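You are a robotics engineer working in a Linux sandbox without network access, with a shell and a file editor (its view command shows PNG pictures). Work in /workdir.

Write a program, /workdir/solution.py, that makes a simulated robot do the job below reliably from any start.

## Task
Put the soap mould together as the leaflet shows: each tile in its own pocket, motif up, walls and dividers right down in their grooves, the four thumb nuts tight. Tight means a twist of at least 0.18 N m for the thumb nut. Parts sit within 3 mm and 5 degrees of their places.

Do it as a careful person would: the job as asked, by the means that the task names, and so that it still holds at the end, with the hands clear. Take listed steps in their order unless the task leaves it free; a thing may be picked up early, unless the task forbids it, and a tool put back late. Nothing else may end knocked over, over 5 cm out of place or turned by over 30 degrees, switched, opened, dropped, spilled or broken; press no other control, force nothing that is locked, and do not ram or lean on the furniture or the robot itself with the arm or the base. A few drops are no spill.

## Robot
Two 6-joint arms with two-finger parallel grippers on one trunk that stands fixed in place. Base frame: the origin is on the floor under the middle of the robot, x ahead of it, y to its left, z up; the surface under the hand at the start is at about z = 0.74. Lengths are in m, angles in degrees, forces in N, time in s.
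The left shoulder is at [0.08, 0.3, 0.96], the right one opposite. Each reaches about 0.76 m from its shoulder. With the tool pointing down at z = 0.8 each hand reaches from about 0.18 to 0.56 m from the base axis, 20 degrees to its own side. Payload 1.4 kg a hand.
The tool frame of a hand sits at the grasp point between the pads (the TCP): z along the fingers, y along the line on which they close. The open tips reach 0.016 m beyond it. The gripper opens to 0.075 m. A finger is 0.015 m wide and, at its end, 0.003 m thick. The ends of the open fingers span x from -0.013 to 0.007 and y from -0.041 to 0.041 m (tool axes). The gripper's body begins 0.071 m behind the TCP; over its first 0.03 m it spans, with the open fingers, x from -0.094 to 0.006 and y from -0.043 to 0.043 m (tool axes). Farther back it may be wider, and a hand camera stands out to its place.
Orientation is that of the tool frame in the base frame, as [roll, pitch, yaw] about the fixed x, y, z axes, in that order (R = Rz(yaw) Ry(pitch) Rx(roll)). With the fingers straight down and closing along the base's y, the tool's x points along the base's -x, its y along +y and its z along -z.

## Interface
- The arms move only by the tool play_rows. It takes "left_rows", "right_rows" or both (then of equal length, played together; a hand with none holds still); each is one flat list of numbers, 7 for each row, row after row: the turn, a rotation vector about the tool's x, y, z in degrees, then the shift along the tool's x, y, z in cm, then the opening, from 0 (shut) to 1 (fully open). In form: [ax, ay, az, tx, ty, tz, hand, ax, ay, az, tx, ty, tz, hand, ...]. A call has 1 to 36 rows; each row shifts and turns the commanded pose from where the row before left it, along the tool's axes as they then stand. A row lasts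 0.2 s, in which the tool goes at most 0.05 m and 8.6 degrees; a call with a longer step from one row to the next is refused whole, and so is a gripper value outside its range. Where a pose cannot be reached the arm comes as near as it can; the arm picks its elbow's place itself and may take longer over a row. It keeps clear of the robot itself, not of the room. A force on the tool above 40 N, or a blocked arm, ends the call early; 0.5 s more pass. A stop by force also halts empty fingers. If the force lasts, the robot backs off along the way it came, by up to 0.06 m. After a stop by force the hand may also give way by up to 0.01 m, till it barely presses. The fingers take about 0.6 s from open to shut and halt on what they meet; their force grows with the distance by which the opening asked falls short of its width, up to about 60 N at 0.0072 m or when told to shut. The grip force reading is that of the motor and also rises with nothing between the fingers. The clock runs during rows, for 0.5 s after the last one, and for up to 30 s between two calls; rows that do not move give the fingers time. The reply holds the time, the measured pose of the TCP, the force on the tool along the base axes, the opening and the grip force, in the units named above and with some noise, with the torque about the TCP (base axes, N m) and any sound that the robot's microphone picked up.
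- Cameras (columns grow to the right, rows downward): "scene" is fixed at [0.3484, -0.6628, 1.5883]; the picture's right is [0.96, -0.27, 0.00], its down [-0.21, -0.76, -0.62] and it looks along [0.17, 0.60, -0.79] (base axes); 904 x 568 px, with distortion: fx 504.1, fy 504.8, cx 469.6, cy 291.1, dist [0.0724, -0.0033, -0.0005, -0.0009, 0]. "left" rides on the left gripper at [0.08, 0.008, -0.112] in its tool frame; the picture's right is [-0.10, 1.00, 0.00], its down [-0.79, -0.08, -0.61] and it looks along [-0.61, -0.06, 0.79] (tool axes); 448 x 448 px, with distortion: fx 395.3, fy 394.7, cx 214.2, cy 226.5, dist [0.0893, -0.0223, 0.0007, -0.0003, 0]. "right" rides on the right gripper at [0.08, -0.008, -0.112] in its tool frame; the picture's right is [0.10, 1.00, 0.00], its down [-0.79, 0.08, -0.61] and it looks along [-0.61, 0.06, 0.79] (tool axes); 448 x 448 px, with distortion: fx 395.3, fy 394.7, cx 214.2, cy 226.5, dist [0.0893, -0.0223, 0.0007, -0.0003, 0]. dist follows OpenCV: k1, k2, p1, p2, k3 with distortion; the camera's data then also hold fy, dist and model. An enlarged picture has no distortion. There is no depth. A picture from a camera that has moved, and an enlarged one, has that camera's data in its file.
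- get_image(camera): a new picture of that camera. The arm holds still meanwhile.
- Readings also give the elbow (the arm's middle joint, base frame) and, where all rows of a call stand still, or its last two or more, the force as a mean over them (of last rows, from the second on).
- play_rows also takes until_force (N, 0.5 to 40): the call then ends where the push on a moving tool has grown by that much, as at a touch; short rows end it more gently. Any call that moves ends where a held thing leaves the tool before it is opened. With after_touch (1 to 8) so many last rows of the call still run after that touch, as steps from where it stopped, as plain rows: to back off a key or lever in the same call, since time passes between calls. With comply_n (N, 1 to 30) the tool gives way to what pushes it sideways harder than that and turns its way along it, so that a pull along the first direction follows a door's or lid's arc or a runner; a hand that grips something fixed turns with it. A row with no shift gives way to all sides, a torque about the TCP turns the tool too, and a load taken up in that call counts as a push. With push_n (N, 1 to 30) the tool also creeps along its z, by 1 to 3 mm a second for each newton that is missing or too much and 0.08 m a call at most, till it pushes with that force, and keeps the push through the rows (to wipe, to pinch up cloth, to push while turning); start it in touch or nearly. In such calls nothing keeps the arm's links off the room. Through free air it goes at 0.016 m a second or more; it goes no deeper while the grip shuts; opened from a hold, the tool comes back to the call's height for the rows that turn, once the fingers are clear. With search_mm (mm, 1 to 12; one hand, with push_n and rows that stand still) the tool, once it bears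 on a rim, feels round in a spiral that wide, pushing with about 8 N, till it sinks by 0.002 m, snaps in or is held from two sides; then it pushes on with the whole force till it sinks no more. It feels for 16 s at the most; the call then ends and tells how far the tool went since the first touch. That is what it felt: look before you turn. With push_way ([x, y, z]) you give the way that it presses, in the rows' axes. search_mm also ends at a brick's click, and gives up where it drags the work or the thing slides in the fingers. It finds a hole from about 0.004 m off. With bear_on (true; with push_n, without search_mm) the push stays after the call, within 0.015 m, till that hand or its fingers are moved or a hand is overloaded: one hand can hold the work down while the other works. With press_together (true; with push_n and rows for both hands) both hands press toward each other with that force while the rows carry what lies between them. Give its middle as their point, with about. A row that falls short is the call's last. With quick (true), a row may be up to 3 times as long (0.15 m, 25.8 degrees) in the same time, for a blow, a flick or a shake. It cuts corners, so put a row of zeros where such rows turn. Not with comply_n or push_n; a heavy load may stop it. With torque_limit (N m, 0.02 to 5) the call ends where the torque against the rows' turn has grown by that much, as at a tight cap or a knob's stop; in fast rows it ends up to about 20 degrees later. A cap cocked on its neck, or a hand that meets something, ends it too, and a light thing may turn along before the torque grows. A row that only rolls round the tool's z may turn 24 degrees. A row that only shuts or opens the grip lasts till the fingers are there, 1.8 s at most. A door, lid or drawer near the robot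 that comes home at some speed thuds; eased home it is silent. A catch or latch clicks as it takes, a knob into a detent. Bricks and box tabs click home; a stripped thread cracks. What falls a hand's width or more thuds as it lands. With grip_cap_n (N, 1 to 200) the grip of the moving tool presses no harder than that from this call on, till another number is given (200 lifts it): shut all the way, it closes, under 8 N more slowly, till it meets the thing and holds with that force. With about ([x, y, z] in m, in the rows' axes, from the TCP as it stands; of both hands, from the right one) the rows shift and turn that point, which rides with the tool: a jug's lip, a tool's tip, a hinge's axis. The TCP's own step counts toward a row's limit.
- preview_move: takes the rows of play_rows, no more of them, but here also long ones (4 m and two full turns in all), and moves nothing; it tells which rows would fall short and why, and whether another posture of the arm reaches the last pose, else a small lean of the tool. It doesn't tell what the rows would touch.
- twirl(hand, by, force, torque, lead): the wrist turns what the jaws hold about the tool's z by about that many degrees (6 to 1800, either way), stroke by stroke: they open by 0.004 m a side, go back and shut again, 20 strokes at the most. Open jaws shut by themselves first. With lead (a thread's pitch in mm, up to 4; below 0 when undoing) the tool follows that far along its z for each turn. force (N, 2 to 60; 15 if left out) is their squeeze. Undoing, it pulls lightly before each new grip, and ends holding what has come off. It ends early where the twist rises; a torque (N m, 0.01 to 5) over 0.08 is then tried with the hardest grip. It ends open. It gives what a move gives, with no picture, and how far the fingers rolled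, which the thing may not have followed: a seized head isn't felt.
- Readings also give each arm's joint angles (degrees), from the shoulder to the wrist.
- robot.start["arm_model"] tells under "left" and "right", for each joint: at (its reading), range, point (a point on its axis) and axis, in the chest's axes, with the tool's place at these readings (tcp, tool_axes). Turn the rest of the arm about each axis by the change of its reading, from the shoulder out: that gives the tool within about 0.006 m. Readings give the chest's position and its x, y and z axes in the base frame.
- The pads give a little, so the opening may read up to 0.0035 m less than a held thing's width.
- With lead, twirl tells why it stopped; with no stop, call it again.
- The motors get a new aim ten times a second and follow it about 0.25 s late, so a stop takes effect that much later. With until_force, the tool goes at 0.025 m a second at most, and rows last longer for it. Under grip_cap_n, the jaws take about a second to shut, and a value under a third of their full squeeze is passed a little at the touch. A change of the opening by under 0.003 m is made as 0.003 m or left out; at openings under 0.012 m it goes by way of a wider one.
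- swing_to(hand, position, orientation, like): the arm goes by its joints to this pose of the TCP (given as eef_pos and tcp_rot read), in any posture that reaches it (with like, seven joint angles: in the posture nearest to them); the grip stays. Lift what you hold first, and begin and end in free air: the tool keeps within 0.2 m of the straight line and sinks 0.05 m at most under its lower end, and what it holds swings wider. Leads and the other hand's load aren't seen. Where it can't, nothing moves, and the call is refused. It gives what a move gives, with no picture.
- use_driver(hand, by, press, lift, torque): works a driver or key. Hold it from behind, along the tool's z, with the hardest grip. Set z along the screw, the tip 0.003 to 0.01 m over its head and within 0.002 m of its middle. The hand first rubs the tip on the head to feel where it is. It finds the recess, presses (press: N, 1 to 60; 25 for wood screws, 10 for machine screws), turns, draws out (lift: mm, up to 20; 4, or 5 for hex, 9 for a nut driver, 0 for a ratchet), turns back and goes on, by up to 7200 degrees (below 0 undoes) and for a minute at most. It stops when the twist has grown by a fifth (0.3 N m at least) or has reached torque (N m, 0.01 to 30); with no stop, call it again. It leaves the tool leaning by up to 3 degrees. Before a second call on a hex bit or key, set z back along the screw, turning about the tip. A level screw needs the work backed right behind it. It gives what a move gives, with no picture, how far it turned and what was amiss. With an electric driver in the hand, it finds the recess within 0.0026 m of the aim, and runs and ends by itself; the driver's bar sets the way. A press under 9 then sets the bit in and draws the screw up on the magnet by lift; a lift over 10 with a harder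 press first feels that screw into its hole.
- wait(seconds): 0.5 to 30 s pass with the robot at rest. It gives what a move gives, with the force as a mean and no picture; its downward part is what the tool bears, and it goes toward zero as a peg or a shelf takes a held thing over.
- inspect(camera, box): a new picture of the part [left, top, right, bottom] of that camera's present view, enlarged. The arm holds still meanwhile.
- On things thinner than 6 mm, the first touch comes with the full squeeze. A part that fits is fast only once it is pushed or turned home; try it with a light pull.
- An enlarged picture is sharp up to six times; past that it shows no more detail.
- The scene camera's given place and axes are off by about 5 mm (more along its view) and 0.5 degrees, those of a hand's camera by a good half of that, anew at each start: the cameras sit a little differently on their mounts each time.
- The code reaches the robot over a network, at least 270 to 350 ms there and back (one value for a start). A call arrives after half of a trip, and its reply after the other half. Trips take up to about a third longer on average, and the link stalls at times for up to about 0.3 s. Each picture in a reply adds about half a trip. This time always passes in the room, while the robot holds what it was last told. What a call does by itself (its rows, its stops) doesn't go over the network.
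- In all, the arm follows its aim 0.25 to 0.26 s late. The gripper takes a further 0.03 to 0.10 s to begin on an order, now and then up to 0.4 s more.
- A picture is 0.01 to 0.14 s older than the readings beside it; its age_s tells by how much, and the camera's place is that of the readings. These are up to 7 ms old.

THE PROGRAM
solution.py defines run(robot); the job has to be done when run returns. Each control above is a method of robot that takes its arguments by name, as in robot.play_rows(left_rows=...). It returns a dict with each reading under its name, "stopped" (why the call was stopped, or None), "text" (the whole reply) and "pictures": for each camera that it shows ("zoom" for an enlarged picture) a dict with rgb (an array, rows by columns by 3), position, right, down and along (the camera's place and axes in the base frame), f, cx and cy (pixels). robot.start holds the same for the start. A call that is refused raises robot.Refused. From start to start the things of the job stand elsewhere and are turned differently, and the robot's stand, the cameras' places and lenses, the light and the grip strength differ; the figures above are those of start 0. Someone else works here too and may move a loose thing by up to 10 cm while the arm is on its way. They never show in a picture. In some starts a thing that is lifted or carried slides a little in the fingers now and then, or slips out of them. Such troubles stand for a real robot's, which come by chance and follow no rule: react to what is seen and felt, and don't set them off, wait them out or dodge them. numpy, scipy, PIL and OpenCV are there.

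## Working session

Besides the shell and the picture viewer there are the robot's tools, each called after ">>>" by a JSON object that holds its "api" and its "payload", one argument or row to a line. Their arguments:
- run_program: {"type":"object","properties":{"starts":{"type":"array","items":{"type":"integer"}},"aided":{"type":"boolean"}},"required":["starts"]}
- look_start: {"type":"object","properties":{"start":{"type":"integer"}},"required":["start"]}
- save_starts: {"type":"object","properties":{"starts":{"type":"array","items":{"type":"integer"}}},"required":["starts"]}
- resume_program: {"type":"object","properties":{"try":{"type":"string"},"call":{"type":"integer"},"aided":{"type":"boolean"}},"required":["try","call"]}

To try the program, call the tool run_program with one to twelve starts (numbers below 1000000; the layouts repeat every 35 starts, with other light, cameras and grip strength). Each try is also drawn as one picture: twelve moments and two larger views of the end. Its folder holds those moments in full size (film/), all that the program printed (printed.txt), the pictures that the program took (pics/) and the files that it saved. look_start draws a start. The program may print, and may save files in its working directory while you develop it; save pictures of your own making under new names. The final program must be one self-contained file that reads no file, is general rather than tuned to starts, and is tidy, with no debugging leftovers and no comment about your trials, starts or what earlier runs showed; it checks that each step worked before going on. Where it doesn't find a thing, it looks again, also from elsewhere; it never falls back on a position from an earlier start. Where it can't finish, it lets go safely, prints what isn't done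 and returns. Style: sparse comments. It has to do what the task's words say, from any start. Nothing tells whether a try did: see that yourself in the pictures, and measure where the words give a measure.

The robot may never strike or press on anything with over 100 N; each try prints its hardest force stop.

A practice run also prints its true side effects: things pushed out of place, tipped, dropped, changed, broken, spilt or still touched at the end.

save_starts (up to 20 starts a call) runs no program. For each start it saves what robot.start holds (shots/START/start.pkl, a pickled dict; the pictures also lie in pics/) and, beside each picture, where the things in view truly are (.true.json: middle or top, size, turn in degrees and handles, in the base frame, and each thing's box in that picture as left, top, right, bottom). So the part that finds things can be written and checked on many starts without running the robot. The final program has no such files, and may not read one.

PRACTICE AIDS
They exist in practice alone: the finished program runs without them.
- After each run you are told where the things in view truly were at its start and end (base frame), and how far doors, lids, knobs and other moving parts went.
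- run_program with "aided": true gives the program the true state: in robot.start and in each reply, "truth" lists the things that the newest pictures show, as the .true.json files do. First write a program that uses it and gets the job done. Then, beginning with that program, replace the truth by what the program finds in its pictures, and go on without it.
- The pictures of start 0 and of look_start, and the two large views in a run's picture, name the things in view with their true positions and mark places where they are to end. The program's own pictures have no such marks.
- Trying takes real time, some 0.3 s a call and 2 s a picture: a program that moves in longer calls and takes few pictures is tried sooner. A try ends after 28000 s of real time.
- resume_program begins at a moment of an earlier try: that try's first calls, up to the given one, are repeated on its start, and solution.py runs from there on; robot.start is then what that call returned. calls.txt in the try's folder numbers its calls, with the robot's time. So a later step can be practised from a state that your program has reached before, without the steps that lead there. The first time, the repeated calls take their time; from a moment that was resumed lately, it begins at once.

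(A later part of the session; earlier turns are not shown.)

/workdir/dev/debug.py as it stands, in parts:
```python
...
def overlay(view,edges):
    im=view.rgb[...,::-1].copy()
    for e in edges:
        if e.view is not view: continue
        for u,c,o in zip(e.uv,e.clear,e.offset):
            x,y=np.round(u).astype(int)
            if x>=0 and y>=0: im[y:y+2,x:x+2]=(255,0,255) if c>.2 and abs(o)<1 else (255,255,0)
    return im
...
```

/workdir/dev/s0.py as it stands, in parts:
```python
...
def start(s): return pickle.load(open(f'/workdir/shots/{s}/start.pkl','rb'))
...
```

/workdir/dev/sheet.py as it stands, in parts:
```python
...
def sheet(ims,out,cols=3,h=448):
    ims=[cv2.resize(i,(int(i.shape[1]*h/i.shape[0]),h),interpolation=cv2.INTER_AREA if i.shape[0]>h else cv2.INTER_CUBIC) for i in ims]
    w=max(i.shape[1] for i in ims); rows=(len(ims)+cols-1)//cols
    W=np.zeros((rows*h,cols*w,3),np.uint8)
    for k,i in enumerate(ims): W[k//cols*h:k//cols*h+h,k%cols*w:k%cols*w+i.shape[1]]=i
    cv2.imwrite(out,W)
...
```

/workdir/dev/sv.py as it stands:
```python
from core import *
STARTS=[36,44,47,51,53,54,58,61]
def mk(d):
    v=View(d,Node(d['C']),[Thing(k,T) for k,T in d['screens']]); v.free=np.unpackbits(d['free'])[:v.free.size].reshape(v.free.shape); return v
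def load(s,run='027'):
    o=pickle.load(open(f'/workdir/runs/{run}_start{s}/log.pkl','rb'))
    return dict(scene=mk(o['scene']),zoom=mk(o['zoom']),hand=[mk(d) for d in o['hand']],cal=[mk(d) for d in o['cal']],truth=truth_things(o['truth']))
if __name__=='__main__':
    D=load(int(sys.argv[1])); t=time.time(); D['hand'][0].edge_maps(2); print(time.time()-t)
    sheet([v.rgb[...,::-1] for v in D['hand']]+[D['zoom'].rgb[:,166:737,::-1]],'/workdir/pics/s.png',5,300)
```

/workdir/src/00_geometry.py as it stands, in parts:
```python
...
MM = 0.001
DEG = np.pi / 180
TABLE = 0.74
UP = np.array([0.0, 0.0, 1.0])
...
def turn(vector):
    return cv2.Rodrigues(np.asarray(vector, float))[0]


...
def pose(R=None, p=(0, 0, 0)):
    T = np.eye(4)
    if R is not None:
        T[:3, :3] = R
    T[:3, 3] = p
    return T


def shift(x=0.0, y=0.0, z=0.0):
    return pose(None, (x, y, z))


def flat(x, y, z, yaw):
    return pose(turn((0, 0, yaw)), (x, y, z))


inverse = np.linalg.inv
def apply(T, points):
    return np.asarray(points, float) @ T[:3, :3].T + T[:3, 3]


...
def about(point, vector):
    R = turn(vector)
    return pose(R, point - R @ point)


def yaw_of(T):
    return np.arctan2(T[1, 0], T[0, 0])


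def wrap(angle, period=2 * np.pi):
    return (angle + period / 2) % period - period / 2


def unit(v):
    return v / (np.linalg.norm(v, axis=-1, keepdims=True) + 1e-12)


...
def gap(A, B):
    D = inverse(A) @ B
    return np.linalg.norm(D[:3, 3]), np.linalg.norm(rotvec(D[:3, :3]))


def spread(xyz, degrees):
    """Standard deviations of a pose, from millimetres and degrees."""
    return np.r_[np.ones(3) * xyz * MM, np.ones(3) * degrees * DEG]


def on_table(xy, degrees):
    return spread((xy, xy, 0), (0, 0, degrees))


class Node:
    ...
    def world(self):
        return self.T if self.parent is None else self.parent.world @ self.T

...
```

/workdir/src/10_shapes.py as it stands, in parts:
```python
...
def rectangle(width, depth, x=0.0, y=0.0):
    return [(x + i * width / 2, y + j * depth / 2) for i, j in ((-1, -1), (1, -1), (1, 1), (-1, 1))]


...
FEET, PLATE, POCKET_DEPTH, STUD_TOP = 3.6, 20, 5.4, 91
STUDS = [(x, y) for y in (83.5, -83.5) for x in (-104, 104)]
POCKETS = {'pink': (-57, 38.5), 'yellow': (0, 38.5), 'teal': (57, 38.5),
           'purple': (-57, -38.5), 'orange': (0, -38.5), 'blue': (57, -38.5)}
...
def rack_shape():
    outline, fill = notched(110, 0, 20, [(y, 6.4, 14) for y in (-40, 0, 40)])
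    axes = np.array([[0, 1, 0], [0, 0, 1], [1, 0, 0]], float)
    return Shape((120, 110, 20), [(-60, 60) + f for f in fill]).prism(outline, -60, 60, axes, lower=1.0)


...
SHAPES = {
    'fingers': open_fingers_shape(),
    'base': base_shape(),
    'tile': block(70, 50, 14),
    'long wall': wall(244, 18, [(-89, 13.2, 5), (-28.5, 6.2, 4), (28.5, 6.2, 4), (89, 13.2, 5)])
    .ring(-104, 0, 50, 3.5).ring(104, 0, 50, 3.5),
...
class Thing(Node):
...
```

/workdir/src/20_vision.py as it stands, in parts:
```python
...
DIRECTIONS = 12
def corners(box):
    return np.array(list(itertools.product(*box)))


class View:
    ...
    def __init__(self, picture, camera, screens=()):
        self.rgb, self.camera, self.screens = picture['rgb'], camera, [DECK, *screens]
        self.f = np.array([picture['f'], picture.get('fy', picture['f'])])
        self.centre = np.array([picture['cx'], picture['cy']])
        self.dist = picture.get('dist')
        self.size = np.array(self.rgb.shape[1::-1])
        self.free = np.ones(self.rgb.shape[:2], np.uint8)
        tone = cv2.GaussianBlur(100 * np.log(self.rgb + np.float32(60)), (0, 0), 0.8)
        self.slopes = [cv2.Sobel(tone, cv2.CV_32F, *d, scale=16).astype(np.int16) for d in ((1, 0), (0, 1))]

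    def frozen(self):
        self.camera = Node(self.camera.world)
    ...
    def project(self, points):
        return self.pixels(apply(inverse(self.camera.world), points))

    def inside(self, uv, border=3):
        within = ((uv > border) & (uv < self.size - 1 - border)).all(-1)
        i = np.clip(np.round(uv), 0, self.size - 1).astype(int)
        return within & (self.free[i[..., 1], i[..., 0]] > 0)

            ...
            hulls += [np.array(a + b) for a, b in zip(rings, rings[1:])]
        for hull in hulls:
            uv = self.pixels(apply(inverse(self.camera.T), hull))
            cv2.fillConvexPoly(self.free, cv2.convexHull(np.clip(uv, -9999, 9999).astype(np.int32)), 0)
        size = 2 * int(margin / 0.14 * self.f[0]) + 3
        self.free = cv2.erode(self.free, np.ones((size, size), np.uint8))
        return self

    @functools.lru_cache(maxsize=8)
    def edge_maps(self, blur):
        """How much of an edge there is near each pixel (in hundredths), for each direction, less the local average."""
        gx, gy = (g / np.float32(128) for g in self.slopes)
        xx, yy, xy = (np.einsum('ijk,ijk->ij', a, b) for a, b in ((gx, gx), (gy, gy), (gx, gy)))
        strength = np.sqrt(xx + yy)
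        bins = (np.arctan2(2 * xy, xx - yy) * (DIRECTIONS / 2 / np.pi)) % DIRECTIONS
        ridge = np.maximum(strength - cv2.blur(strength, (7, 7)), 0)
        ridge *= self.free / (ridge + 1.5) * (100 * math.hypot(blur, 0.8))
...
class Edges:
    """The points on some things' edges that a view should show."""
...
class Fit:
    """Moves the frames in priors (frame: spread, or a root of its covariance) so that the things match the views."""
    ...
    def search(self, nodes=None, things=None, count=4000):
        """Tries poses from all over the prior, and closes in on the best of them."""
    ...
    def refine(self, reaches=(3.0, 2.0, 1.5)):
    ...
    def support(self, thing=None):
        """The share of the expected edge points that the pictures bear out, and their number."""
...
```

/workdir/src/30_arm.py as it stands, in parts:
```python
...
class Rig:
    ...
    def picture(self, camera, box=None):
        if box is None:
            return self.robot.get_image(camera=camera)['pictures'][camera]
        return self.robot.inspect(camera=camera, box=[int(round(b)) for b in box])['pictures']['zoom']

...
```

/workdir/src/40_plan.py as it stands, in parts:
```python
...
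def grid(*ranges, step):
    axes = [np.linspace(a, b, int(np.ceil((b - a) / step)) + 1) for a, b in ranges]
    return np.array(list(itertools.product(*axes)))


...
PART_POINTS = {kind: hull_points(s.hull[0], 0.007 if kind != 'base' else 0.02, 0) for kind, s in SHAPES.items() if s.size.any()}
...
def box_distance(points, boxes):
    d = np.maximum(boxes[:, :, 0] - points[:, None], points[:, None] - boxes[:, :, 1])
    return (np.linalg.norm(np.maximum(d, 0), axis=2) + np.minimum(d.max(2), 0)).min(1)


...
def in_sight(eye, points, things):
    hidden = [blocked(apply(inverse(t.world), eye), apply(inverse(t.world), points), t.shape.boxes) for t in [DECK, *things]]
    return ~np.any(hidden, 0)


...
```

View /workdir/pics/s.png

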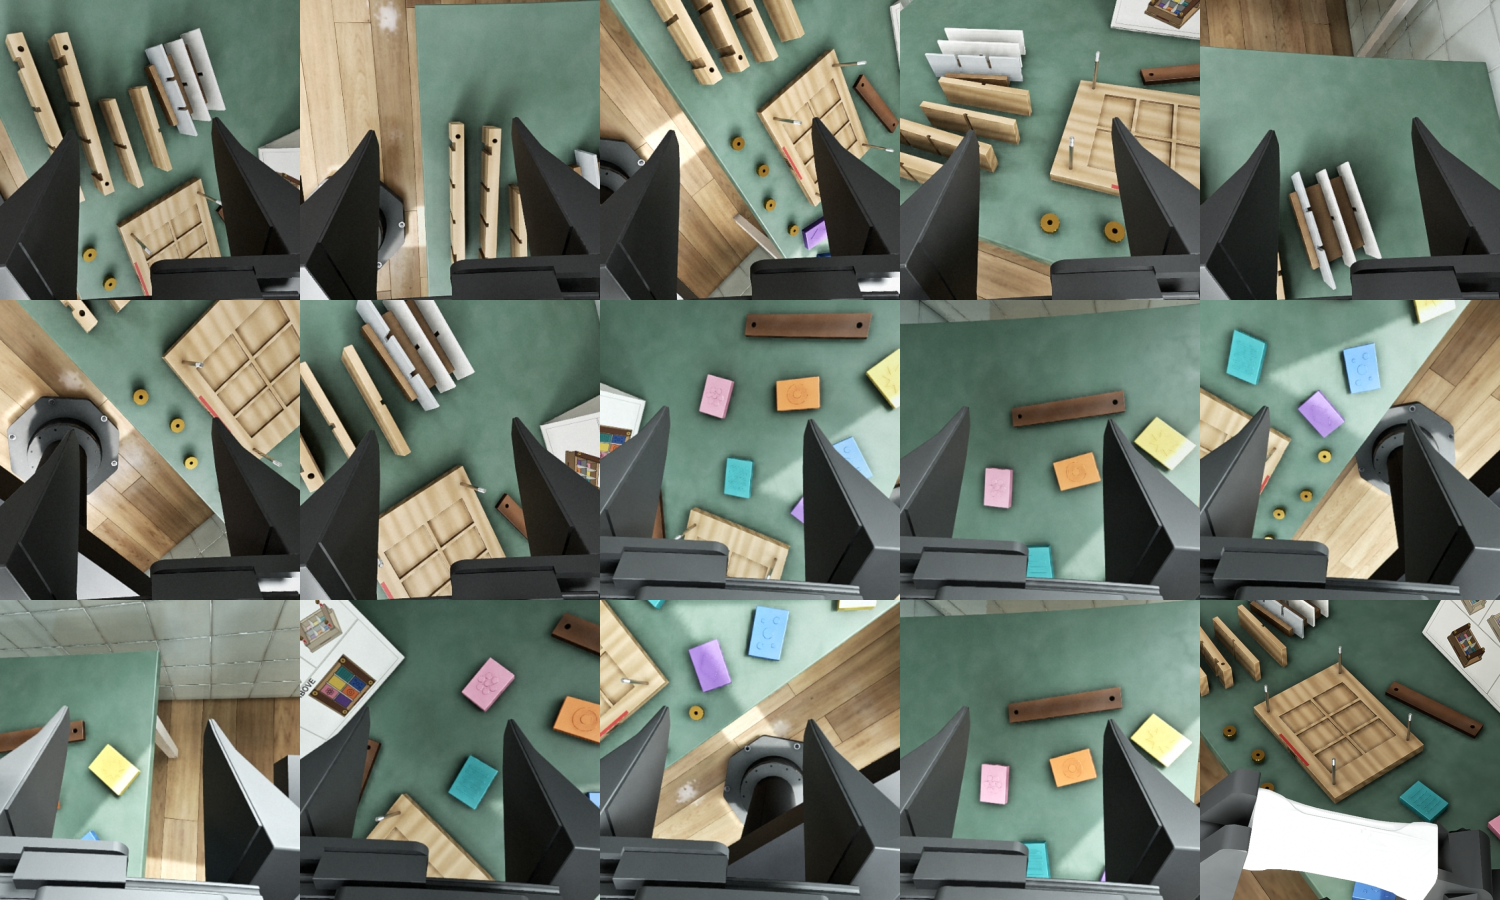

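```bash
cd /workdir/dev && cat > h1.py <<'E'
from sv import *
from s0 import start,tt
rows={}
def table_colour(v):
    p=v.rgb[::4,::4][v.free[::4,::4]>0].astype(float)+8; m=(p[:,1]>1.15*p[:,0])&(p[:,1]>.98*p[:,2])&(p[:,1]<2.2*p[:,0])
    return np.median(p[m],0),m.mean()
def add(v,T,tag):
    tc,sh=table_colour(v); L=np.log(tc); rows.setdefault((tag,'table'),[]).append([L[0]-L[1],L[2]-L[1],L[1],sh,0,0])
    eye=v.camera.world[:3,3]
    for t in T:
        a,b,h=t.shape.size
        if t.kind=='nut': P=np.array([(.0075*np.cos(k),.0075*np.sin(k),h) for k in range(12)])
        elif 'divider' in t.kind: P=np.array([(x,np.sign(apply(inverse(t.world),eye)[1])*.0026,z) for x in np.linspace(-.06,.06,7) for z in (.035,.043)])
        else: P=np.array([(x*a,y*b,h) for x in np.linspace(-.35,.35,5) for y in(-.25,0,.25)])
        P=apply(t.world,P); uv=v.project(P); ok=v.inside(uv)&in_sight(eye,P+(0,0,.0005),[u for u in T if u is not t]+v.screens)&(apply(inverse(v.camera.world),P)[:,2]>0)
        if ok.sum()<6: continue
        i=uv[ok].round().astype(int); c=np.log(np.median(v.rgb[i[:,1],i[:,0]],0)+8.); d=c-L
        rows.setdefault((tag,t.name),[]).append([c[0]-c[1],c[2]-c[1],c[1],d[0]-d[1],d[2]-d[1],d[1]])
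for s in STARTS:
    D=load(s)
    for v in D['hand']: add(v,D['truth'],'hand')
    add(D['zoom'],D['truth'],'scene'); add(D['scene'],D['truth'],'scene')
for k in sorted(rows):
    r=np.array(rows[k]); print('%-5s %-13s %3d'%(*k,len(r)),' '.join('%5.2f[%5.2f %5.2f]'%(np.median(c),*np.percentile(c,(3,97))) for c in r.T))
E
python h1.py
```

```text
hand  bar            59  0.34[ 0.26  0.40] -0.31[-0.38 -0.22]  4.43[ 4.02  4.76]  0.57[ 0.46  0.62] -0.17[-0.22 -0.09] -0.39[-0.64 -0.19]
hand  base           31  0.11[ 0.08  0.16] -0.22[-0.33 -0.18]  5.27[ 5.07  5.36]  0.34[ 0.30  0.38] -0.09[-0.14 -0.04]  0.36[ 0.21  0.59]
hand  blue           22 -0.32[-0.45 -0.22]  0.23[ 0.11  0.33]  5.25[ 5.06  5.46] -0.10[-0.23 -0.00]  0.35[ 0.23  0.49]  0.33[-0.01  0.52]
hand  cross divider  59  0.00[-0.05  0.03] -0.03[-0.07  0.01]  5.27[ 4.98  5.50]  0.23[ 0.18  0.25]  0.11[ 0.07  0.13]  0.41[ 0.14  0.52]
hand  end wall       50  0.09[ 0.04  0.13] -0.18[-0.26 -0.12]  5.34[ 5.15  5.52]  0.32[ 0.24  0.37] -0.05[-0.13  0.00]  0.43[ 0.26  0.58]
hand  long divider   30 -0.02[-0.08  0.05]  0.00[-0.05  0.04]  5.27[ 4.82  5.49]  0.20[ 0.16  0.27]  0.13[ 0.07  0.17]  0.37[ 0.10  0.48]
hand  long wall      44  0.08[ 0.03  0.11] -0.17[-0.24 -0.11]  5.36[ 5.22  5.53]  0.31[ 0.25  0.35] -0.05[-0.11  0.00]  0.40[ 0.28  0.60]
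hand  nut            17  0.24[ 0.13  0.31] -0.76[-0.89 -0.60]  4.89[ 4.47  5.26]  0.48[ 0.32  0.55] -0.65[-0.79 -0.45] -0.07[-0.34  0.53]
hand  orange         26  0.35[ 0.26  0.43] -0.52[-0.57 -0.40]  5.12[ 4.93  5.27]  0.58[ 0.46  0.65] -0.38[-0.43 -0.27]  0.28[ 0.11  0.43]
hand  pink           30  0.20[ 0.14  0.24]  0.07[ 0.03  0.10]  5.32[ 5.14  5.43]  0.43[ 0.35  0.49]  0.20[ 0.17  0.25]  0.45[ 0.24  0.60]
hand  purple         20  0.20[ 0.15  0.29]  0.37[ 0.28  0.47]  5.09[ 4.76  5.25]  0.43[ 0.34  0.50]  0.49[ 0.38  0.64]  0.12[-0.12  0.31]
hand  rack           14  0.23[ 0.02  0.29] -0.25[-0.33 -0.04]  4.44[ 4.04  5.20]  0.45[ 0.25  0.49] -0.13[-0.21  0.13] -0.53[-0.82  0.41]
hand  table         112 -0.22[-0.28 -0.17] -0.13[-0.21 -0.09]  4.91[ 4.60  5.21]  0.57[ 0.29  0.82]  0.00[ 0.00  0.00]  0.00[ 0.00  0.00]
hand  teal           31 -0.71[-0.84 -0.57]  0.02[-0.05  0.03]  5.32[ 5.04  5.41] -0.49[-0.60 -0.36]  0.15[ 0.11  0.17]  0.39[ 0.21  0.53]
hand  yellow         20  0.02[-0.00  0.07] -0.43[-0.52 -0.29]  5.51[ 5.34  5.57]  0.26[ 0.20  0.31] -0.29[-0.39 -0.13]  0.63[ 0.46  0.72]
scene bar            26  0.32[-0.20  0.41] -0.32[-0.38 -0.20]  4.25[ 4.07  4.44]  0.55[ 0.05  0.61] -0.17[-0.21 -0.07] -0.44[-0.64 -0.30]
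scene base           16  0.16[ 0.09  0.19] -0.29[-0.34 -0.21]  5.12[ 4.95  5.24]  0.38[ 0.35  0.44] -0.13[-0.19 -0.08]  0.41[ 0.29  0.51]
scene blue            9 -0.38[-0.48 -0.35]  0.27[ 0.20  0.48]  5.16[ 4.87  5.27] -0.18[-0.24 -0.09]  0.43[ 0.35  0.61]  0.41[ 0.14  0.55]
scene cross divider  26  0.00[-0.04  0.03] -0.03[-0.06 -0.02]  5.20[ 4.51  5.51]  0.24[ 0.19  0.27]  0.11[ 0.05  0.16]  0.50[-0.24  0.84]
scene end wall       28  0.10[-0.22  0.20] -0.23[-0.36 -0.15]  5.16[ 4.30  5.39]  0.35[ 0.01  0.45] -0.10[-0.21 -0.02]  0.49[-0.37  0.68]
scene long divider   14 -0.03[-0.05  0.01] -0.00[-0.04  0.02]  5.16[ 4.64  5.39]  0.21[ 0.18  0.26]  0.15[ 0.10  0.17]  0.46[-0.15  0.75]
scene long wall      15  0.12[ 0.08  0.17] -0.22[-0.32 -0.20]  5.23[ 4.88  5.39]  0.35[ 0.33  0.43] -0.08[-0.17 -0.06]  0.55[ 0.21  0.70]
scene nut             8  0.14[-0.10  0.35] -0.58[-0.84 -0.40]  4.59[ 4.40  4.69]  0.39[ 0.13  0.52] -0.43[-0.62 -0.25] -0.06[-0.19  0.02]
scene orange         10  0.44[ 0.39  0.51] -0.57[-0.62 -0.52]  4.92[ 4.85  5.07]  0.67[ 0.64  0.72] -0.42[-0.47 -0.38]  0.21[ 0.11  0.35]
scene pink           14  0.24[ 0.19  0.35]  0.09[ 0.04  0.13]  5.21[ 4.96  5.32]  0.48[ 0.40  0.60]  0.24[ 0.22  0.27]  0.50[ 0.40  0.59]
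scene purple         10  0.21[ 0.12  0.34]  0.46[ 0.36  0.54]  4.88[ 4.65  5.07]  0.46[ 0.36  0.51]  0.61[ 0.49  0.72]  0.15[-0.04  0.30]
scene rack           10  0.04[-0.01  0.30] -0.07[-0.37 -0.00]  4.84[ 4.06  5.57]  0.28[ 0.23  0.49]  0.07[-0.16  0.13]  0.14[-0.65  0.83]
scene table          16 -0.25[-0.27 -0.17] -0.15[-0.21 -0.10]  4.70[ 4.55  4.87]  0.31[ 0.17  0.51]  0.00[ 0.00  0.00]  0.00[ 0.00  0.00]
scene teal           14 -0.82[-0.88 -0.76]  0.02[-0.03  0.05]  5.15[ 4.91  5.31] -0.59[-0.63 -0.53]  0.17[ 0.15  0.19]  0.43[ 0.31  0.50]
scene yellow          5  0.05[ 0.01  0.09] -0.51[-0.59 -0.40]  5.40[ 5.35  5.54]  0.29[ 0.26  0.31] -0.33[-0.42 -0.30]  0.70[ 0.64  0.71]
```

```bash
cd /workdir && sed -i 's/lru_cache(maxsize=8)/lru_cache(maxsize=14)/' src/20_vision.py && cat > src/50_find.py <<'E'
# ---------------------------------------------------------------- finding things anywhere on the table

# Logarithms of red and of blue over green.
COLOURS = {'wood': (0.11, -0.22), 'dark wood': (0.32, -0.3), 'white': (0, -0.02), 'brass': (0.24, -0.76), 'red': (0.75, 0),
           'pink': (0.21, 0.07), 'purple': (0.2, 0.39), 'blue': (-0.34, 0.25), 'teal': (-0.74, 0.02), 'yellow': (0.03, -0.45),
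           'orange': (0.37, -0.53)}
MATERIALS = {'base': 'wood', 'long wall': 'wood', 'end wall': 'wood', 'long divider': 'white', 'cross divider': 'white',
             'bar': 'dark wood', 'rack': 'dark wood', 'nut': 'brass'}


def likeness(rgb, colour):
    """How well pixels match a colour, paler or deeper as the light may make it."""
    tone, wanted = np.log(rgb + np.float32(8)), np.array(COLOURS[MATERIALS.get(colour, colour)], np.float32)
    chroma = tone[..., ::2] - tone[..., 1:2]
    depth = np.clip(chroma @ wanted / (wanted @ wanted), 0.7, 1.5)
    match = 1 / (1 + ((chroma - depth[..., None] * wanted) ** 2).sum(-1) / 0.1 ** 2) ** 2
    return np.where(rgb.min(-1) > 225, np.maximum(match, 0.4), match) * (rgb.max(-1) > 35)


def straight_edges(view):
    finder = cv2.createLineSegmentDetector(cv2.LSD_REFINE_STD)
    found = [finder.detect(cv2.sqrt(view.rgb[..., c] * np.float32(255)).astype(np.uint8))[0] for c in (0, 1)]
    ends = np.vstack([np.zeros((0, 1, 4))] + [f for f in found if f is not None]).reshape(-1, 2, 2)
    return ends[view.inside(ends.mean(1)) & (np.linalg.norm(ends[:, 0] - ends[:, 1], axis=1) > 12)]


class Rest:
    """A way in which a part can lie, by the turn that takes it there and its height over the table."""

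    def __init__(self, kind, angles=(0, 0, 0), height=0.0):
        R, size = turn(np.array(angles) * DEG), SHAPES[kind].size
        self.size = abs(R) @ size
        self.top = TABLE + height + self.size[2]
        self.T = pose(R, (0, 0, self.top - self.size[2] / 2) - R[:, 2] * size[2] / 2)
        a, b = self.size[:2]
        if kind == 'nut':
            self.outline = np.array([(a / 2 * np.cos(k), b / 2 * np.sin(k)) for k in np.arange(21) * np.pi / 10])
        else:
            ring = rectangle(a, b)
            self.outline = np.vstack([np.linspace(p, q, int(np.hypot(*np.subtract(p, q)) ** 0.5 * 30) + 2)[:-1]
                                      for p, q in zip(ring, ring[1:] + ring[:1])] + ring[:1])
        self.face = self.outline[::2] * 0.65

    def guesses(self, view, name):
        """Places (x, y, yaw) that would explain something in the picture."""
        if name == 'nut':
            _, _, stats, middles = cv2.connectedComponentsWithStats((likeness(cv2.blur(view.rgb, (3, 3)), name) > 0.3) * view.free)
            spots = view.on_plane(middles[1:][stats[1:, 4] > 20], self.top - 0.002)
            return (np.c_[spots, 0 * spots[:, 0]][:, None] + grid((-0.004, 0.004), (-0.004, 0.004), (0, 0), step=0.002)).reshape(-1, 3)
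        if view.lines is None:
            view.lines = straight_edges(view)
        ends = view.on_plane(view.lines.reshape(-1, 2), self.top).reshape(-1, 2, 2)
        ends = np.vstack([ends, ends[:, ::-1]])
        length, along = np.linalg.norm(ends[:, 1] - ends[:, 0], axis=1), unit(ends[:, 1] - ends[:, 0])
        rows = []
        for (a, b), extra in ((self.size[:2], 0), (self.size[1::-1], np.pi / 2)):
            k = (length > 0.2 * a) & (length < a + 0.008) & (a > 0.03)
            for side in (1, -1):
                middle = ends[k, 0] + along[k] * a / 2 + side * along[k, ::-1] * (-1, 1) * b / 2
                rows.append(np.c_[middle, np.arctan2(along[k, 1], along[k, 0]) + extra])
        return np.vstack(rows)

    def rate(self, view, places, name):
        """How much of the top's outline and colour the picture shows at each place, and the share of it that is in view."""
        def pixels(points):
            z = places[:, :1] + 1j * places[:, 1:2] + np.exp(1j * places[:, 2:]) * (points @ (1, 1j))
            uv = view.project(np.stack([z.real, z.imag, 0 * z.real + self.top], -1))
            return uv, np.moveaxis(np.clip(np.round(uv), 0, view.size - 1).astype(int), -1, 0)
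        uv, (u, v) = pixels(self.outline)
        seen, way = view.inside(uv[:, :-1]), np.diff(uv, axis=1)
        layer = np.round(np.arctan2(way[..., 0], -way[..., 1]) / np.pi * DIRECTIONS).astype(int) % DIRECTIONS
        edge = (view.edge_maps(2.0)[layer, v[:, :-1] + 1, u[:, :-1] + 1] * seen).mean(1) / 50
        uv, (u, v) = pixels(self.face)
        seen_face = view.inside(uv)
        colour = (likeness(view.rgb[v, u], name) * seen_face).sum(1) / np.maximum(seen_face.sum(1), 1)
        return edge * colour, seen.mean(1)


def candidates(views, kind, name, rests, count):
    """The likeliest poses of a thing, each with the views that show it best."""
    found = []
    for rest in rests:
        places = [np.zeros((0, 3))]
        for view in views:
            guesses = rest.guesses(view, name)
            guesses = guesses[(abs(guesses[:, :2] - (0.58, 0)) < (0.42, 0.8)).all(1)]
            if len(guesses):
                value, share = rest.rate(view, guesses, name)
                places.append(guesses[np.argsort(-value / (share + 0.3))[:60]])
        places = np.vstack(places)
        if len(places):
            value, share = np.array([rest.rate(view, places, name) for view in views]).transpose(1, 2, 0)
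            found += zip(value.sum(1) / (share.sum(1) + 0.7), places, share, [rest] * len(places))
    best = []
    for value, place, share, rest in sorted(found, key=lambda f: -f[0]):
        twin = any(rest is r and np.hypot(*(place - p)[:2]) < 0.008 and abs(wrap(place[2] - p[2], np.pi)) < 0.1 for p, r, *_ in best)
        if value < 0.04 or len(best) == count:
            break
        if not twin:
            spot = np.r_[place[:2], rest.top]
            worth = share * [v.sharpness(spot) for v in views]
            best.append((place, rest, [views[i] for i in np.argsort(-worth)[:4] if worth[i] > 0], value))
    return [(flat(*place[:2], 0, place[2]) @ rest.T, near, value) for place, rest, near, value in best]


def overlap(a, b):
    points = PART_POINTS[a.kind][:, :3]
    inner = a.shape.hull[0].mean(1) + (points - a.shape.hull[0].mean(1)) * np.maximum(1 - 0.008 / a.shape.size, 0)
    return box_distance(apply(inverse(b.world) @ a.world, inner), b.shape.boxes).min() < 0.001


def shade(views, thing, colour, others=(), points=None):
    """How well the thing's surface matches a colour where the views show it."""
    if points is None:
        middle = thing.shape.hull[0].mean(1)
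        points = PART_POINTS[thing.kind][:, :3]
        points = points[(abs(abs(points - middle) - thing.shape.size / 2) < 0.002).sum(1) == 1]
        points = middle + (points - middle) * 1.002
    points, values = apply(thing.world, points), [[0.0]]
    points = points[::1 + len(points) // 120]
    for view in views:
        uv = view.project(points)
        uv = uv[view.inside(uv) & in_sight(view.camera.world[:3, 3], points, [thing, *others, *view.screens])]
        values.append(likeness(view.rgb[tuple(np.round(uv).astype(int).T[::-1])], colour))
    return np.concatenate(values).mean()


def examine(views, thing, prior, others):
    """Fits a thing to the views, each of which may be a little off; gives the support of its edges, and their number."""
    cameras = {view.camera: spread(1.2, 0.2) for view in views if view.dist is not None or len(views) > 1}
    fit = Fit(views, [thing], {thing: prior, **cameras}, others, spacing=4).search([thing], count=600).refine((4.0, 3.0, 2.0, 1.5))
    for camera in cameras:
        camera.T = fit.start[camera]
    return fit.support()
E
python - <<'E'
p='/workdir/src/20_vision.py'; s=open(p).read()
s=s.replace("""for d in ((1, 0), (0, 1))]
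""","""for d in ((1, 0), (0, 1))]
        self.lines = None
""")
s=s.replace("""    def inside(self""","""    def on_plane(self, uv, height):
        x = (uv - self.centre) / self.f
        for _ in range(4):
            x = x + (uv - self.pixels(np.c_[x, np.ones(len(x))])) / self.f
        C = self.camera.world
        rays = np.c_[x, np.ones(len(x))] @ C[:3, :3].T
        return C[:2, 3] + rays[:, :2] * (height - C[2, 3]) / np.minimum(rays[:, 2:], -1e-3)

    def sharpness(self, point):
        \"\"\"Pixels for each metre at a point, or none if it is hidden.\"\"\"
        eye = self.camera.world[:3, 3]
        return self.f[0] / np.linalg.norm(eye - point) * in_sight(eye, point[None], self.screens)[0]

    def inside(self""")
open(p,'w').write(s)
E
cat > dev/h2.py <<'E'
from sv import *
for s in map(int,sys.argv[1:]):
    D=load(s); V=D['hand']; print('==',s)
    for kind,name,n in [('base','base',1)]+[('tile',c,1) for c in POCKETS]+[('bar','bar',2),('long divider',)*2+(1,),('cross divider',)*2+(2,),('long wall',)*2+(2,),('end wall',)*2+(2,),('nut','nut',4)]:
        t=time.time(); C=candidates(V,kind,name,[Rest(kind,height=.006*('divider' in kind))],2*n+3); t1=time.time()-t; out=[]
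        for T,near,val in C:
            th=Thing(kind,T,name); sup,pts=examine(near,th,on_table(3,2),[])
            d=min([gap(th.T,u.T)[0] for u in D['truth'] if u.name==name] or [9])
            out.append('%s%.2f/%.2f/%.2f'%('*' if d<.005 else '',val,sup,shade(near,th,name)))
        print('%-13s %.1f %.1f'%(name,t1,time.time()-t),' '.join(out))
E
cd dev; python h2.py 53 36
```

```text
== 53
base          0.8 1.5 *0.65/0.86/0.28 0.34/0.36/0.19 0.29/0.56/0.39 0.26/0.39/0.29 0.26/0.61/0.31
pink          0.4 0.6 *0.85/0.89/0.86 *0.31/0.88/0.83 0.30/0.47/0.46 0.28/0.45/0.42 *0.27/0.88/0.85
yellow        0.4 0.7 *0.66/0.94/0.64 0.36/0.49/0.42 0.33/0.38/0.63 0.21/0.53/0.66 0.18/0.53/0.44
teal          0.4 0.7 *0.84/0.87/0.89 0.28/0.55/0.57 0.27/0.38/0.47 0.25/0.34/0.73 0.20/0.50/0.85
purple        0.4 0.6 *0.66/0.90/0.37 0.26/0.53/0.34 *0.24/0.89/0.38 *0.21/0.89/0.51 0.20/0.49/0.30
orange        0.4 0.6 *0.84/0.96/0.42 *0.36/0.96/0.39 0.27/0.49/0.47 0.26/0.57/0.52 0.21/0.36/0.55
blue          0.4 0.6 *0.48/0.92/0.44 0.21/0.56/0.37 0.13/0.58/0.18 0.13/0.51/0.46 0.10/0.37/0.52
bar           0.4 0.8 *0.56/0.89/0.69 *0.54/0.89/0.75 *0.35/0.87/0.70 0.30/0.59/0.69 *0.28/0.89/0.69 0.21/0.48/0.58 *0.20/0.87/0.70
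long divider  0.3 0.6 0.35/0.41/0.86 0.32/0.42/0.88 0.30/0.54/0.81 0.28/0.52/0.80 *0.28/0.73/0.67
cross divider 0.3 0.6 *0.37/0.65/0.79 *0.33/0.67/0.83 0.30/0.45/0.82 *0.30/0.65/0.78 0.27/0.61/0.67 0.25/0.62/0.70 0.23/0.63/0.57
long wall     0.3 0.7 *0.63/0.90/0.86 *0.53/0.77/0.84 0.46/0.56/0.78 0.42/0.59/0.81 0.22/0.39/0.37 0.22/0.27/0.26 0.21/0.00/0.00
end wall      0.3 0.6 *0.51/0.91/0.76 *0.38/0.85/0.79 *0.38/0.78/0.79 0.33/0.61/0.63 0.32/0.68/0.02 0.30/0.49/0.92 0.29/0.62/0.02
nut           0.4 0.7 *0.54/0.86/0.35 *0.43/0.87/0.28 0.41/0.83/0.27 0.32/0.85/0.24 0.04/0.21/0.16
== 36
base          0.6 1.4 *0.62/0.84/0.37 0.29/0.57/0.44 0.29/0.30/0.37 0.28/0.45/0.36 0.27/0.47/0.34
pink          0.3 0.6 *0.87/0.84/0.71 0.35/0.40/0.45 *0.30/0.84/0.74 0.27/0.33/0.17 0.26/0.32/0.67
yellow        0.4 0.5 *0.82/0.96/0.74 0.27/0.44/0.01 0.25/0.49/0.01 0.22/0.51/0.65 0.21/0.44/0.60
teal          0.4 0.6 *0.85/0.86/0.78 *0.34/0.85/0.70 *0.32/0.85/0.87 0.26/0.41/0.01 0.26/0.39/0.71
purple        0.4 0.6 *0.68/0.89/0.31 0.26/0.36/0.42 0.23/0.51/0.41 *0.22/0.89/0.40 0.22/0.35/0.29
orange        0.4 0.6 *0.78/0.91/0.31 0.26/0.52/0.09 0.25/0.64/0.00 0.24/0.45/0.42 0.24/0.54/0.11
blue          0.3 0.5 *0.35/0.91/0.50 *0.17/0.89/0.52 0.13/0.61/0.34 0.11/0.52/0.46 0.10/0.31/0.44
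bar           0.4 0.7 *0.55/0.86/0.80 *0.46/0.81/0.77 *0.43/0.86/0.79 0.40/0.74/0.77 0.37/0.67/0.74 0.36/0.67/0.73 *0.34/0.86/0.80
long divider  0.3 0.5 0.42/0.53/0.85 0.41/0.47/0.84 *0.38/0.80/0.75 0.33/0.25/0.72 0.33/0.51/0.83
cross divider 0.3 0.5 *0.46/0.65/0.87 0.37/0.60/0.73 0.36/0.56/0.72 *0.35/0.65/0.83 *0.33/0.64/0.86 0.33/0.23/0.46 0.32/0.17/0.04
long wall     0.3 0.7 *0.74/0.90/0.90 *0.56/0.95/0.94 0.52/0.66/0.85 0.52/0.65/0.86 0.47/0.58/0.79 0.47/0.66/0.91 0.45/0.66/0.87
end wall      0.3 0.6 *0.72/0.90/0.69 *0.54/0.91/0.83 0.45/0.76/0.81 0.40/0.48/0.90 0.32/0.44/0.88 0.31/0.43/0.83 0.28/0.50/0.49
nut           0.4 0.5 0.53/0.80/0.31 0.49/0.76/0.30 0.48/0.77/0.35 0.35/0.77/0.35 0.04/0.35/0.29
```

```bash
cd /workdir && python - <<'E'
p='src/50_find.py'; s=open(p).read()
s=s.replace("self.face = self.outline[::2] * 0.65","self.face = self.outline[::2] * (0.94 if kind == 'base' else 0.65)")
a=s.index("def candidates")
s=s[:a]+'''def candidates(views, name, rests, count):
    """The likeliest poses of a thing."""
    found = []
    for rest in rests:
        places = [np.zeros((0, 3))]
        for view in views:
            guesses = rest.guesses(view, name)
            guesses = guesses[(abs(guesses[:, :2] - (0.58, 0)) < (0.42, 0.8)).all(1)]
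            if len(guesses):
                value, share = rest.rate(view, guesses, name)
                places.append(guesses[np.argsort(-value / (share + 0.3))[:60]])
        places = np.vstack(places)
        if len(places):
            value, share = np.sum([rest.rate(view, places, name) for view in views], 0)
            found += zip(value / (share + 0.7), places, [rest] * len(places))
    best = []
    for value, place, rest in sorted(found, key=lambda f: -f[0]):
        if value < 0.08 or len(best) == count:
            break
        if not any(rest is r and np.hypot(*(place - p)[:2]) < 0.008 and abs(wrap(place[2] - p[2], np.pi)) < 0.1 for p, r in best):
            best.append((place, rest))
    return [flat(*place[:2], 0, place[2]) @ rest.T for place, rest in best]


def overlap(a, b):
    middle = a.shape.hull[0].mean(1)
    inner = middle + (PART_POINTS[a.kind][:, :3] - middle) * np.maximum(1 - 0.008 / a.shape.size, 0)
    return gap(a.world, b.world)[0] < 0.3 and box_distance(apply(inverse(b.world) @ a.world, inner), b.shape.boxes).min() < 0.001


def surface(thing):
    middle, points = thing.shape.hull[0].mean(1), PART_POINTS[thing.kind][:, :3]
    points = points[(abs(abs(points - middle) - thing.shape.size / 2) < 0.002).sum(1) <= 1]
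    return apply(thing.world, middle + (points[::1 + len(points) // 150] - middle) * 1.002)


def showing(view, points, things):
    uv = view.project(points)
    return uv[view.inside(uv) & in_sight(view.camera.world[:3, 3], points, [*things, *view.screens])]


def shade(views, points, colour, things=()):
    """How well the points match a colour where the views show them."""
    pixels = [view.rgb[tuple(np.round(showing(view, points, things)).astype(int).T[::-1])] for view in views]
    return np.r_[0, likeness(np.vstack([np.zeros((0, 3))] + pixels), colour)].mean()


def best_views(views, thing, count=4):
    points = surface(thing)[::4]
    worth = [len(showing(v, points, [])) * v.f[0] / np.linalg.norm(v.camera.world[:3, 3] - points.mean(0)) for v in views]
    return [views[i] for i in np.argsort(worth)[::-1][:count] if worth[i] > 0]


def examine(views, thing, prior, others, riders=()):
    """Fits a thing to the views that show it best, each of which may be a little off, and tells how well they bear it out."""
    views = best_views(views, thing)
    cameras = {view.camera: spread(1.2, 0.2) for view in views[len(views) == 1:]}
    fit = Fit(views, [thing, *riders], {thing: prior, **cameras}, others, spacing=4)
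    support, points = fit.search([thing], count=800).refine((4.0, 3.0, 2.0, 1.5)).support()
    for camera in cameras:
        camera.T = fit.start[camera]
    return support * points / (points + 3)


def flipped(thing, axis):
    return thing.T @ about(UP * thing.shape.size[2] / 2, np.eye(3)[axis] * np.pi)


def orient(views, thing, prior, others, axis):
    """Like examine, but also tries the thing the other way round."""
    options = []
    for T in (thing.T, flipped(thing, axis)):
        thing.T = T
        value = examine(views, thing, prior, others)
        stripe = apply(thing.world, grid((-0.04, 0.04), (-0.098, -0.096), (0.0201, 0.0201), step=0.004))
        options.append((value + (shade(views, stripe, 'red', others) if thing.kind == 'base' else 0), value, thing.T))
    _, value, thing.T = max(options, key=lambda option: option[0])
    return value


def find_rack(views, rack, dividers, known):
    """Finds the rack by the dividers that stand in it, and tells whether it did."""
    options = []
    for T in candidates(views, 'cross divider', [Rest(d.kind, height=0.006) for d in dividers[:2]], 6):
        for y in RACK_SLOTS:
            rack.T = T @ shift(y=-y, z=-0.006)
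            if not any(overlap(rack, t) for t in known):
                options.append((examine(views, rack, on_table((6, 2), 1.5), known, dividers), rack.T))
    value, rack.T = max(options, key=lambda option: option[0], default=(0, rack.T))
    options = []
    for order in itertools.permutations([d.T for d in dividers]):
        for divider, T in zip(dividers, order):
            divider.T = T
        options.append((examine(views, rack, on_table((6, 2), 1), known, dividers), rack.T, order))
    value, rack.T, order = max(options, key=lambda option: option[0])
    for divider, T in zip(dividers, order):
        divider.T = T
    return value > 0.66


def detect(views, wanted, known, fallen=False):
    """Moves the wanted things to where the views show them, and gives those that they do show."""
    found, prior = [], spread((5, 5, 4), (4, 4, 2)) if fallen else on_table(3, 2)
    for name in dict.fromkeys(t.name for t in wanted):
        group = [t for t in wanted if t.name == name]
        kind, options = group[0].kind, []
        rests = [Rest(kind)]
        if fallen and kind not in ('base', 'rack'):
            rests += [Rest(kind, angles, height) for angles in ((0, 0, 0), (90, 0, 0)) for height in (0, 0.01, 0.02)][1:]
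        for T in candidates(views, name, rests, len(group) * (8 if fallen else 3) + 3):
            trial = Thing(kind, T, name)
            if not any(overlap(trial, t) for t in known + found):
                value = examine(views, trial, prior, known + found)
                if shade(best_views(views, trial), surface(trial), name, [trial] + known + found) > 0.17:
                    options.append((value, trial))
        for value, trial in sorted(options, key=lambda option: -option[0]):
            if value > 0.6 and group and not any(overlap(trial, t) for t in known + found):
                found.append(group.pop())
                found[-1].parent, found[-1].T = None, trial.T
    for thing in list(found):
        others = [t for t in known + found if t is not thing]
        axis = 2 if 'wall' in thing.kind or thing.kind == 'base' else 0 if fallen and thing.kind not in ('tile', 'bar') else None
        value = examine(views, thing, prior / 2, others) if axis is None else orient(views, thing, prior / 2, others, axis)
        thing.value = value
        if value < 0.68:
            found.remove(thing)
    return found
'''
open(p,'w').write(s)
p='src/10_shapes.py'; s=open(p).read()
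s=s.replace("STUDS = [","RACK_SLOTS = (-0.04, 0, 0.04)\nSTUDS = [").replace("[(y, 6.4, 14) for y in (-40, 0, 40)]","[(y / MM, 6.4, 14) for y in RACK_SLOTS]")
open(p,'w').write(s)
p='src/00_geometry.py'; s=open(p).read()
s=s.replace("return spread((xy, xy, 0), (0, 0, degrees))","return spread(np.r_[np.ones(2) * xy, 0], (0, 0, degrees))")
open(p,'w').write(s)
E
cat > dev/h3.py <<'E'
from sv import *
import resource
def rep(found,truth):
    o=[]
    for th in found:
        u=min([u for u in truth if u.name==th.name] or [None],key=lambda u:gap(th.world,u.world)[0] if u else 0)
        if u is None or th.kind=='nut': o.append('%s(%.2f)'%(th.name[:3],getattr(th,'value',0))); continue
        d=gap(th.world,u.world)[0]*1e3; a=wrap(yaw_of(th.world)-yaw_of(u.world),2*np.pi if 'wall' in th.kind or th.kind=='base' else np.pi)/DEG
        o.append(('%s(%.2f)'%(th.name[:3],getattr(th,'value',0)))+(' !%.0f/%.0f'%(d,a) if d>3 or abs(a)>2 else ''))
    return ' '.join(o)
for s in list(map(int,sys.argv[1:])) or STARTS:
    D=load(s); V=D['hand']; del D['cal']; t=time.time(); I=np.eye(4)
    b=Thing('base',I); f=detect([D['zoom']],[b],[]); o=rep(f,D['truth'])
    b=Thing('base',I); f=detect([D['scene']],[b],[]); print(s,'scene:',o,rep(f,D['truth']),'%.1fs'%(time.time()-t))
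    known=detect(V,[b],[])
    rack=Thing('rack',I); div=[Thing(k,shift(y=y,z=.006),parent=rack) for k,y in zip(('long divider','cross divider','cross divider'),RACK_SLOTS)]
    if find_rack(V,rack,div,known): known+=[rack]+div
    rack.value=examine(V,rack,on_table(1,1),known,div)
    W=[Thing('tile',I,c) for c in POCKETS]+[Thing(k,I) for k in ['bar']*2+['long wall']*2+['end wall']*2+['nut']*4]
    known+=detect(V,W,known)
    print('  ',len(known),rep(known,D['truth']),'%.1fs'%(time.time()-t),resource.getrusage(0).ru_maxrss//1000)
E
cd dev; python h3.py
```

```text
36 scene:   0.9s
   21 bas(0.84) rac(0.83) lon(0.00) cro(0.00) cro(0.00) pin(0.83) yel(0.93) tea(0.84) pur(0.87) ora(0.89) blu(0.89) bar(0.86) bar(0.77) !3/-0 lon(0.94) lon(0.90) end(0.91) end(0.89) nut(0.78) nut(0.74) nut(0.73) nut(0.73) 14.6s 209
44 scene: bas(0.88) !5/0 bas(0.74) !4/0 0.8s
   16 bas(0.88) rac(0.86) lon(0.00) !3/0 cro(0.00) cro(0.00) yel(0.85) !3/0 tea(0.84) pur(0.83) !4/0 ora(0.90) !4/0 blu(0.73) bar(0.91) !3/-0 bar(0.85) !5/0 lon(0.88) !3/-1 end(0.91) end(0.86) !3/-1 nut(0.75) 14.6s 288
47 scene:   0.7s
   19 bas(0.89) rac(0.86) lon(0.00) cro(0.00) cro(0.00) pin(0.83) yel(0.88) tea(0.84) pur(0.89) ora(0.76) blu(0.83) bar(0.88) bar(0.85) lon(0.88) !5/-1 lon(0.89) !4/-1 end(0.86) !4/-0 end(0.86) !4/-0 nut(0.79) nut(0.77) 13.2s 293
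51 scene: bas(0.73) !13/0  0.9s
   17 bas(0.91) rac(0.79) !5/-0 lon(0.00) !5/-0 cro(0.00) !5/-0 cro(0.00) !5/-0 pin(0.83) !3/-1 yel(0.82) !3/0 tea(0.86) pur(0.87) ora(0.90) !4/0 blu(0.92) bar(0.92) !3/-1 bar(0.91) lon(0.82) !6/-0 lon(0.79) !6/-0 end(0.85) !4/-1 end(0.83) !4/-1 13.4s 293
53 scene:  bas(0.71) !5/1 0.9s
   21 bas(0.80) rac(0.81) !4/-1 lon(0.00) !4/-1 cro(0.00) !4/-1 cro(0.00) !5/-1 pin(0.88) !3/-1 yel(0.93) !4/-1 tea(0.86) pur(0.87) ora(0.94) !3/-0 blu(0.91) bar(0.89) !3/-0 bar(0.87) lon(0.89) !3/-1 lon(0.90) !4/-0 end(0.90) !3/-0 end(0.84) nut(0.84) nut(0.84) nut(0.82) nut(0.80) 17.4s 293
54 scene: bas(0.82) !14/-0 bas(0.70) !16/-0 0.9s
   20 bas(0.78) rac(0.72) lon(0.00) cro(0.00) cro(0.00) pin(0.75) yel(0.92) tea(0.87) pur(0.83) ora(0.77) !3/0 blu(0.88) bar(0.88) bar(0.83) lon(0.93) lon(0.92) end(0.90) end(0.90) nut(0.82) nut(0.82) nut(0.77) 14.7s 293
58 scene:   0.7s
   18 bas(0.84) rac(0.74) lon(0.00) cro(0.00) cro(0.00) !3/-1 pin(0.87) yel(0.77) tea(0.84) pur(0.84) blu(0.69) !3/-0 bar(0.89) bar(0.86) lon(0.84) end(0.88) end(0.88) nut(0.84) nut(0.77) nut(0.78) 14.3s 295
61 scene:   0.8s
   20 bas(0.85) rac(0.72) lon(0.00) cro(0.00) cro(0.00) pin(0.87) yel(0.90) tea(0.86) pur(0.90) ora(0.91) blu(0.92) bar(0.87) !3/-0 bar(0.81) !5/0 lon(0.86) lon(0.89) end(0.92) end(0.84) nut(0.87) nut(0.79) nut(0.77) 17.1s 297
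```

```bash
cd /workdir/dev && cat > h4.py <<'E'
from sv import *
ims=[]
for s in STARTS:
    D=load(s); o=[]
    for k in('zoom','scene'):
        v=D[k]; tb=[t for t in D['truth'] if t.kind=='base'][0]
        for T in candidates([v],'base',[Rest('base')],6):
            t=Thing('base',T); d0=gap(T,tb.T)[0]*1e3; val=examine([v],t,on_table(3,2),[]); o.append('%s%.0f:%.2f/%.2f'%(k[0],d0,val,shade([v],surface(t),'base',[t])))
    print(s,' '.join(o))
    v=D['zoom']; ims.append(overlay(v,[Edges(v,[tb],[],5)]))
sheet(ims,'../pics/s.png',4,250)
E
python h4.py
```

```text
36 z6:0.60/0.44 z360:0.37/0.34 z363:0.37/0.32 z46:0.28/0.43 z39:0.35/0.46 z352:0.29/0.24 s4:0.64/0.55 s38:0.29/0.49 s47:0.29/0.42 s42:0.50/0.43 s20:0.35/0.47 s39:0.33/0.48
44 z6:0.88/0.32 z12:0.87/0.31 z41:0.22/0.29 z16:0.88/0.32 z43:0.55/0.28 z31:0.45/0.40 s4:0.69/0.36 s12:0.74/0.38 s758:0.28/0.52 s773:0.28/0.57 s784:0.20/0.51 s745:0.18/0.57
47 z16:0.57/0.43 z399:0.35/0.47 z434:0.54/0.11 z430:0.57/0.09 z450:0.37/0.31 z19:0.57/0.43 s12:0.56/0.41 s46:0.35/0.47 s31:0.32/0.40 s43:0.32/0.35 s55:0.39/0.40 s837:0.02/0.45
51 z15:0.73/0.42 z6:0.72/0.42 z52:0.27/0.33 z59:0.51/0.38 z507:0.00/0.00 z39:0.21/0.37 s12:0.61/0.50 s19:0.64/0.50 s4:0.63/0.50 s59:0.50/0.43 s54:0.25/0.43 s40:0.36/0.49
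53 z8:0.67/0.47 z16:0.67/0.47 z41:0.28/0.38 z431:0.18/0.32 z409:0.18/0.39 z440:0.20/0.30 s6:0.67/0.49 s15:0.72/0.53 s42:0.35/0.42 s404:0.20/0.41 s704:0.32/0.33 s28:0.40/0.49
54 z16:0.81/0.43 z572:0.21/0.30 z2:0.81/0.43 z578:0.22/0.30 z56:0.28/0.34 z617:0.24/0.61 s16:0.69/0.51 s576:0.27/0.40 s560:0.26/0.38 s31:0.28/0.45 s606:0.26/0.39 s3:0.66/0.52
58 z17:0.58/0.49 z57:0.28/0.41 z5:0.58/0.49 z32:0.33/0.51 z36:0.38/0.52 s16:0.56/0.59 s32:0.35/0.55 s31:0.38/0.52 s57:0.30/0.43 s56:0.29/0.46 s65:0.48/0.51
61 z444:0.25/0.54 z428:0.17/0.62 z439:0.24/0.50 z401:0.19/0.60 z415:0.12/0.53 z421:0.25/0.38 s773:0.49/0.36 s22:0.53/0.31 s791:0.55/0.32 s683:0.40/0.54 s630:0.27/0.56 s676:0.27/0.49
```

View /workdir/pics/s.png

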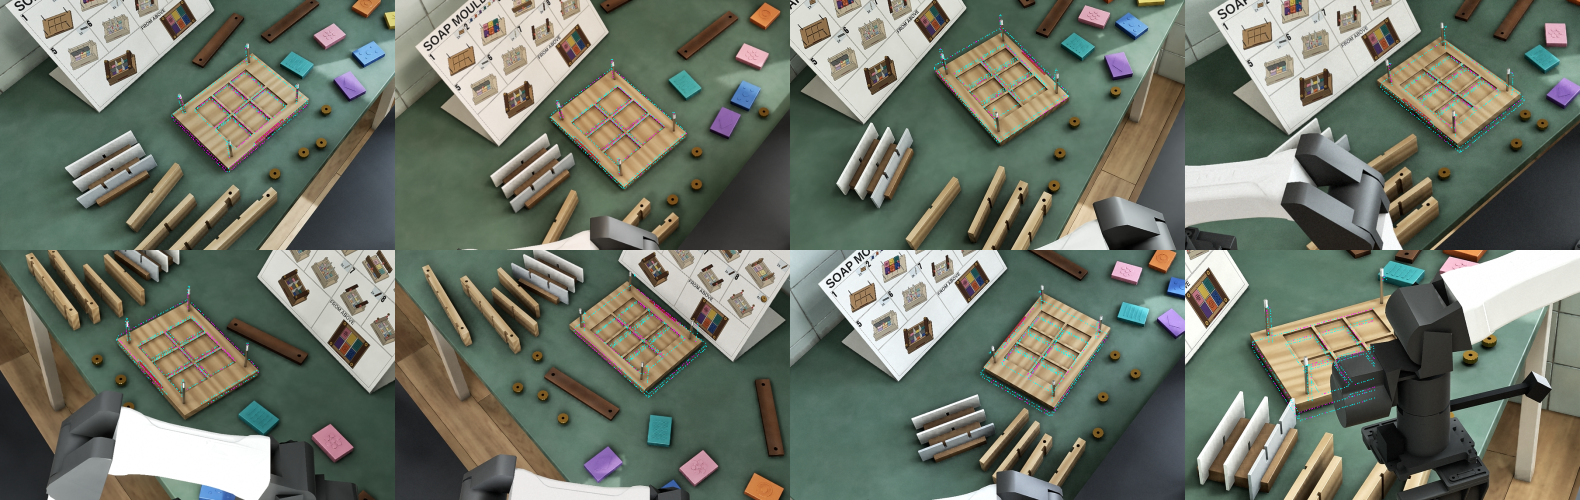

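```bash
cd /workdir/dev && cat > h5.py <<'E'
from sv import *
ims=[]
for s,k in ((61,'scene'),(51,'scene'),(58,'scene')):
    v=load(s)[k]; im=v.rgb[...,::-1].copy()
    for t in v.screens[1:]:
        for b in t.shape.boxes:
            X=apply(t.world,corners(b))
            if apply(inverse(v.camera.world),X)[:,2].min()<.1: continue
            cv2.polylines(im,[cv2.convexHull(v.project(X).astype(np.int32))],True,(0,255,255) if t.kind!='wrist' else (0,0,255),1)
    ims.append(im[:,200:] if s!=61 else im[:,200:])
sheet(ims,'../pics/s.png',3,440)
E
python h5.py
```

```text
(no output)
```

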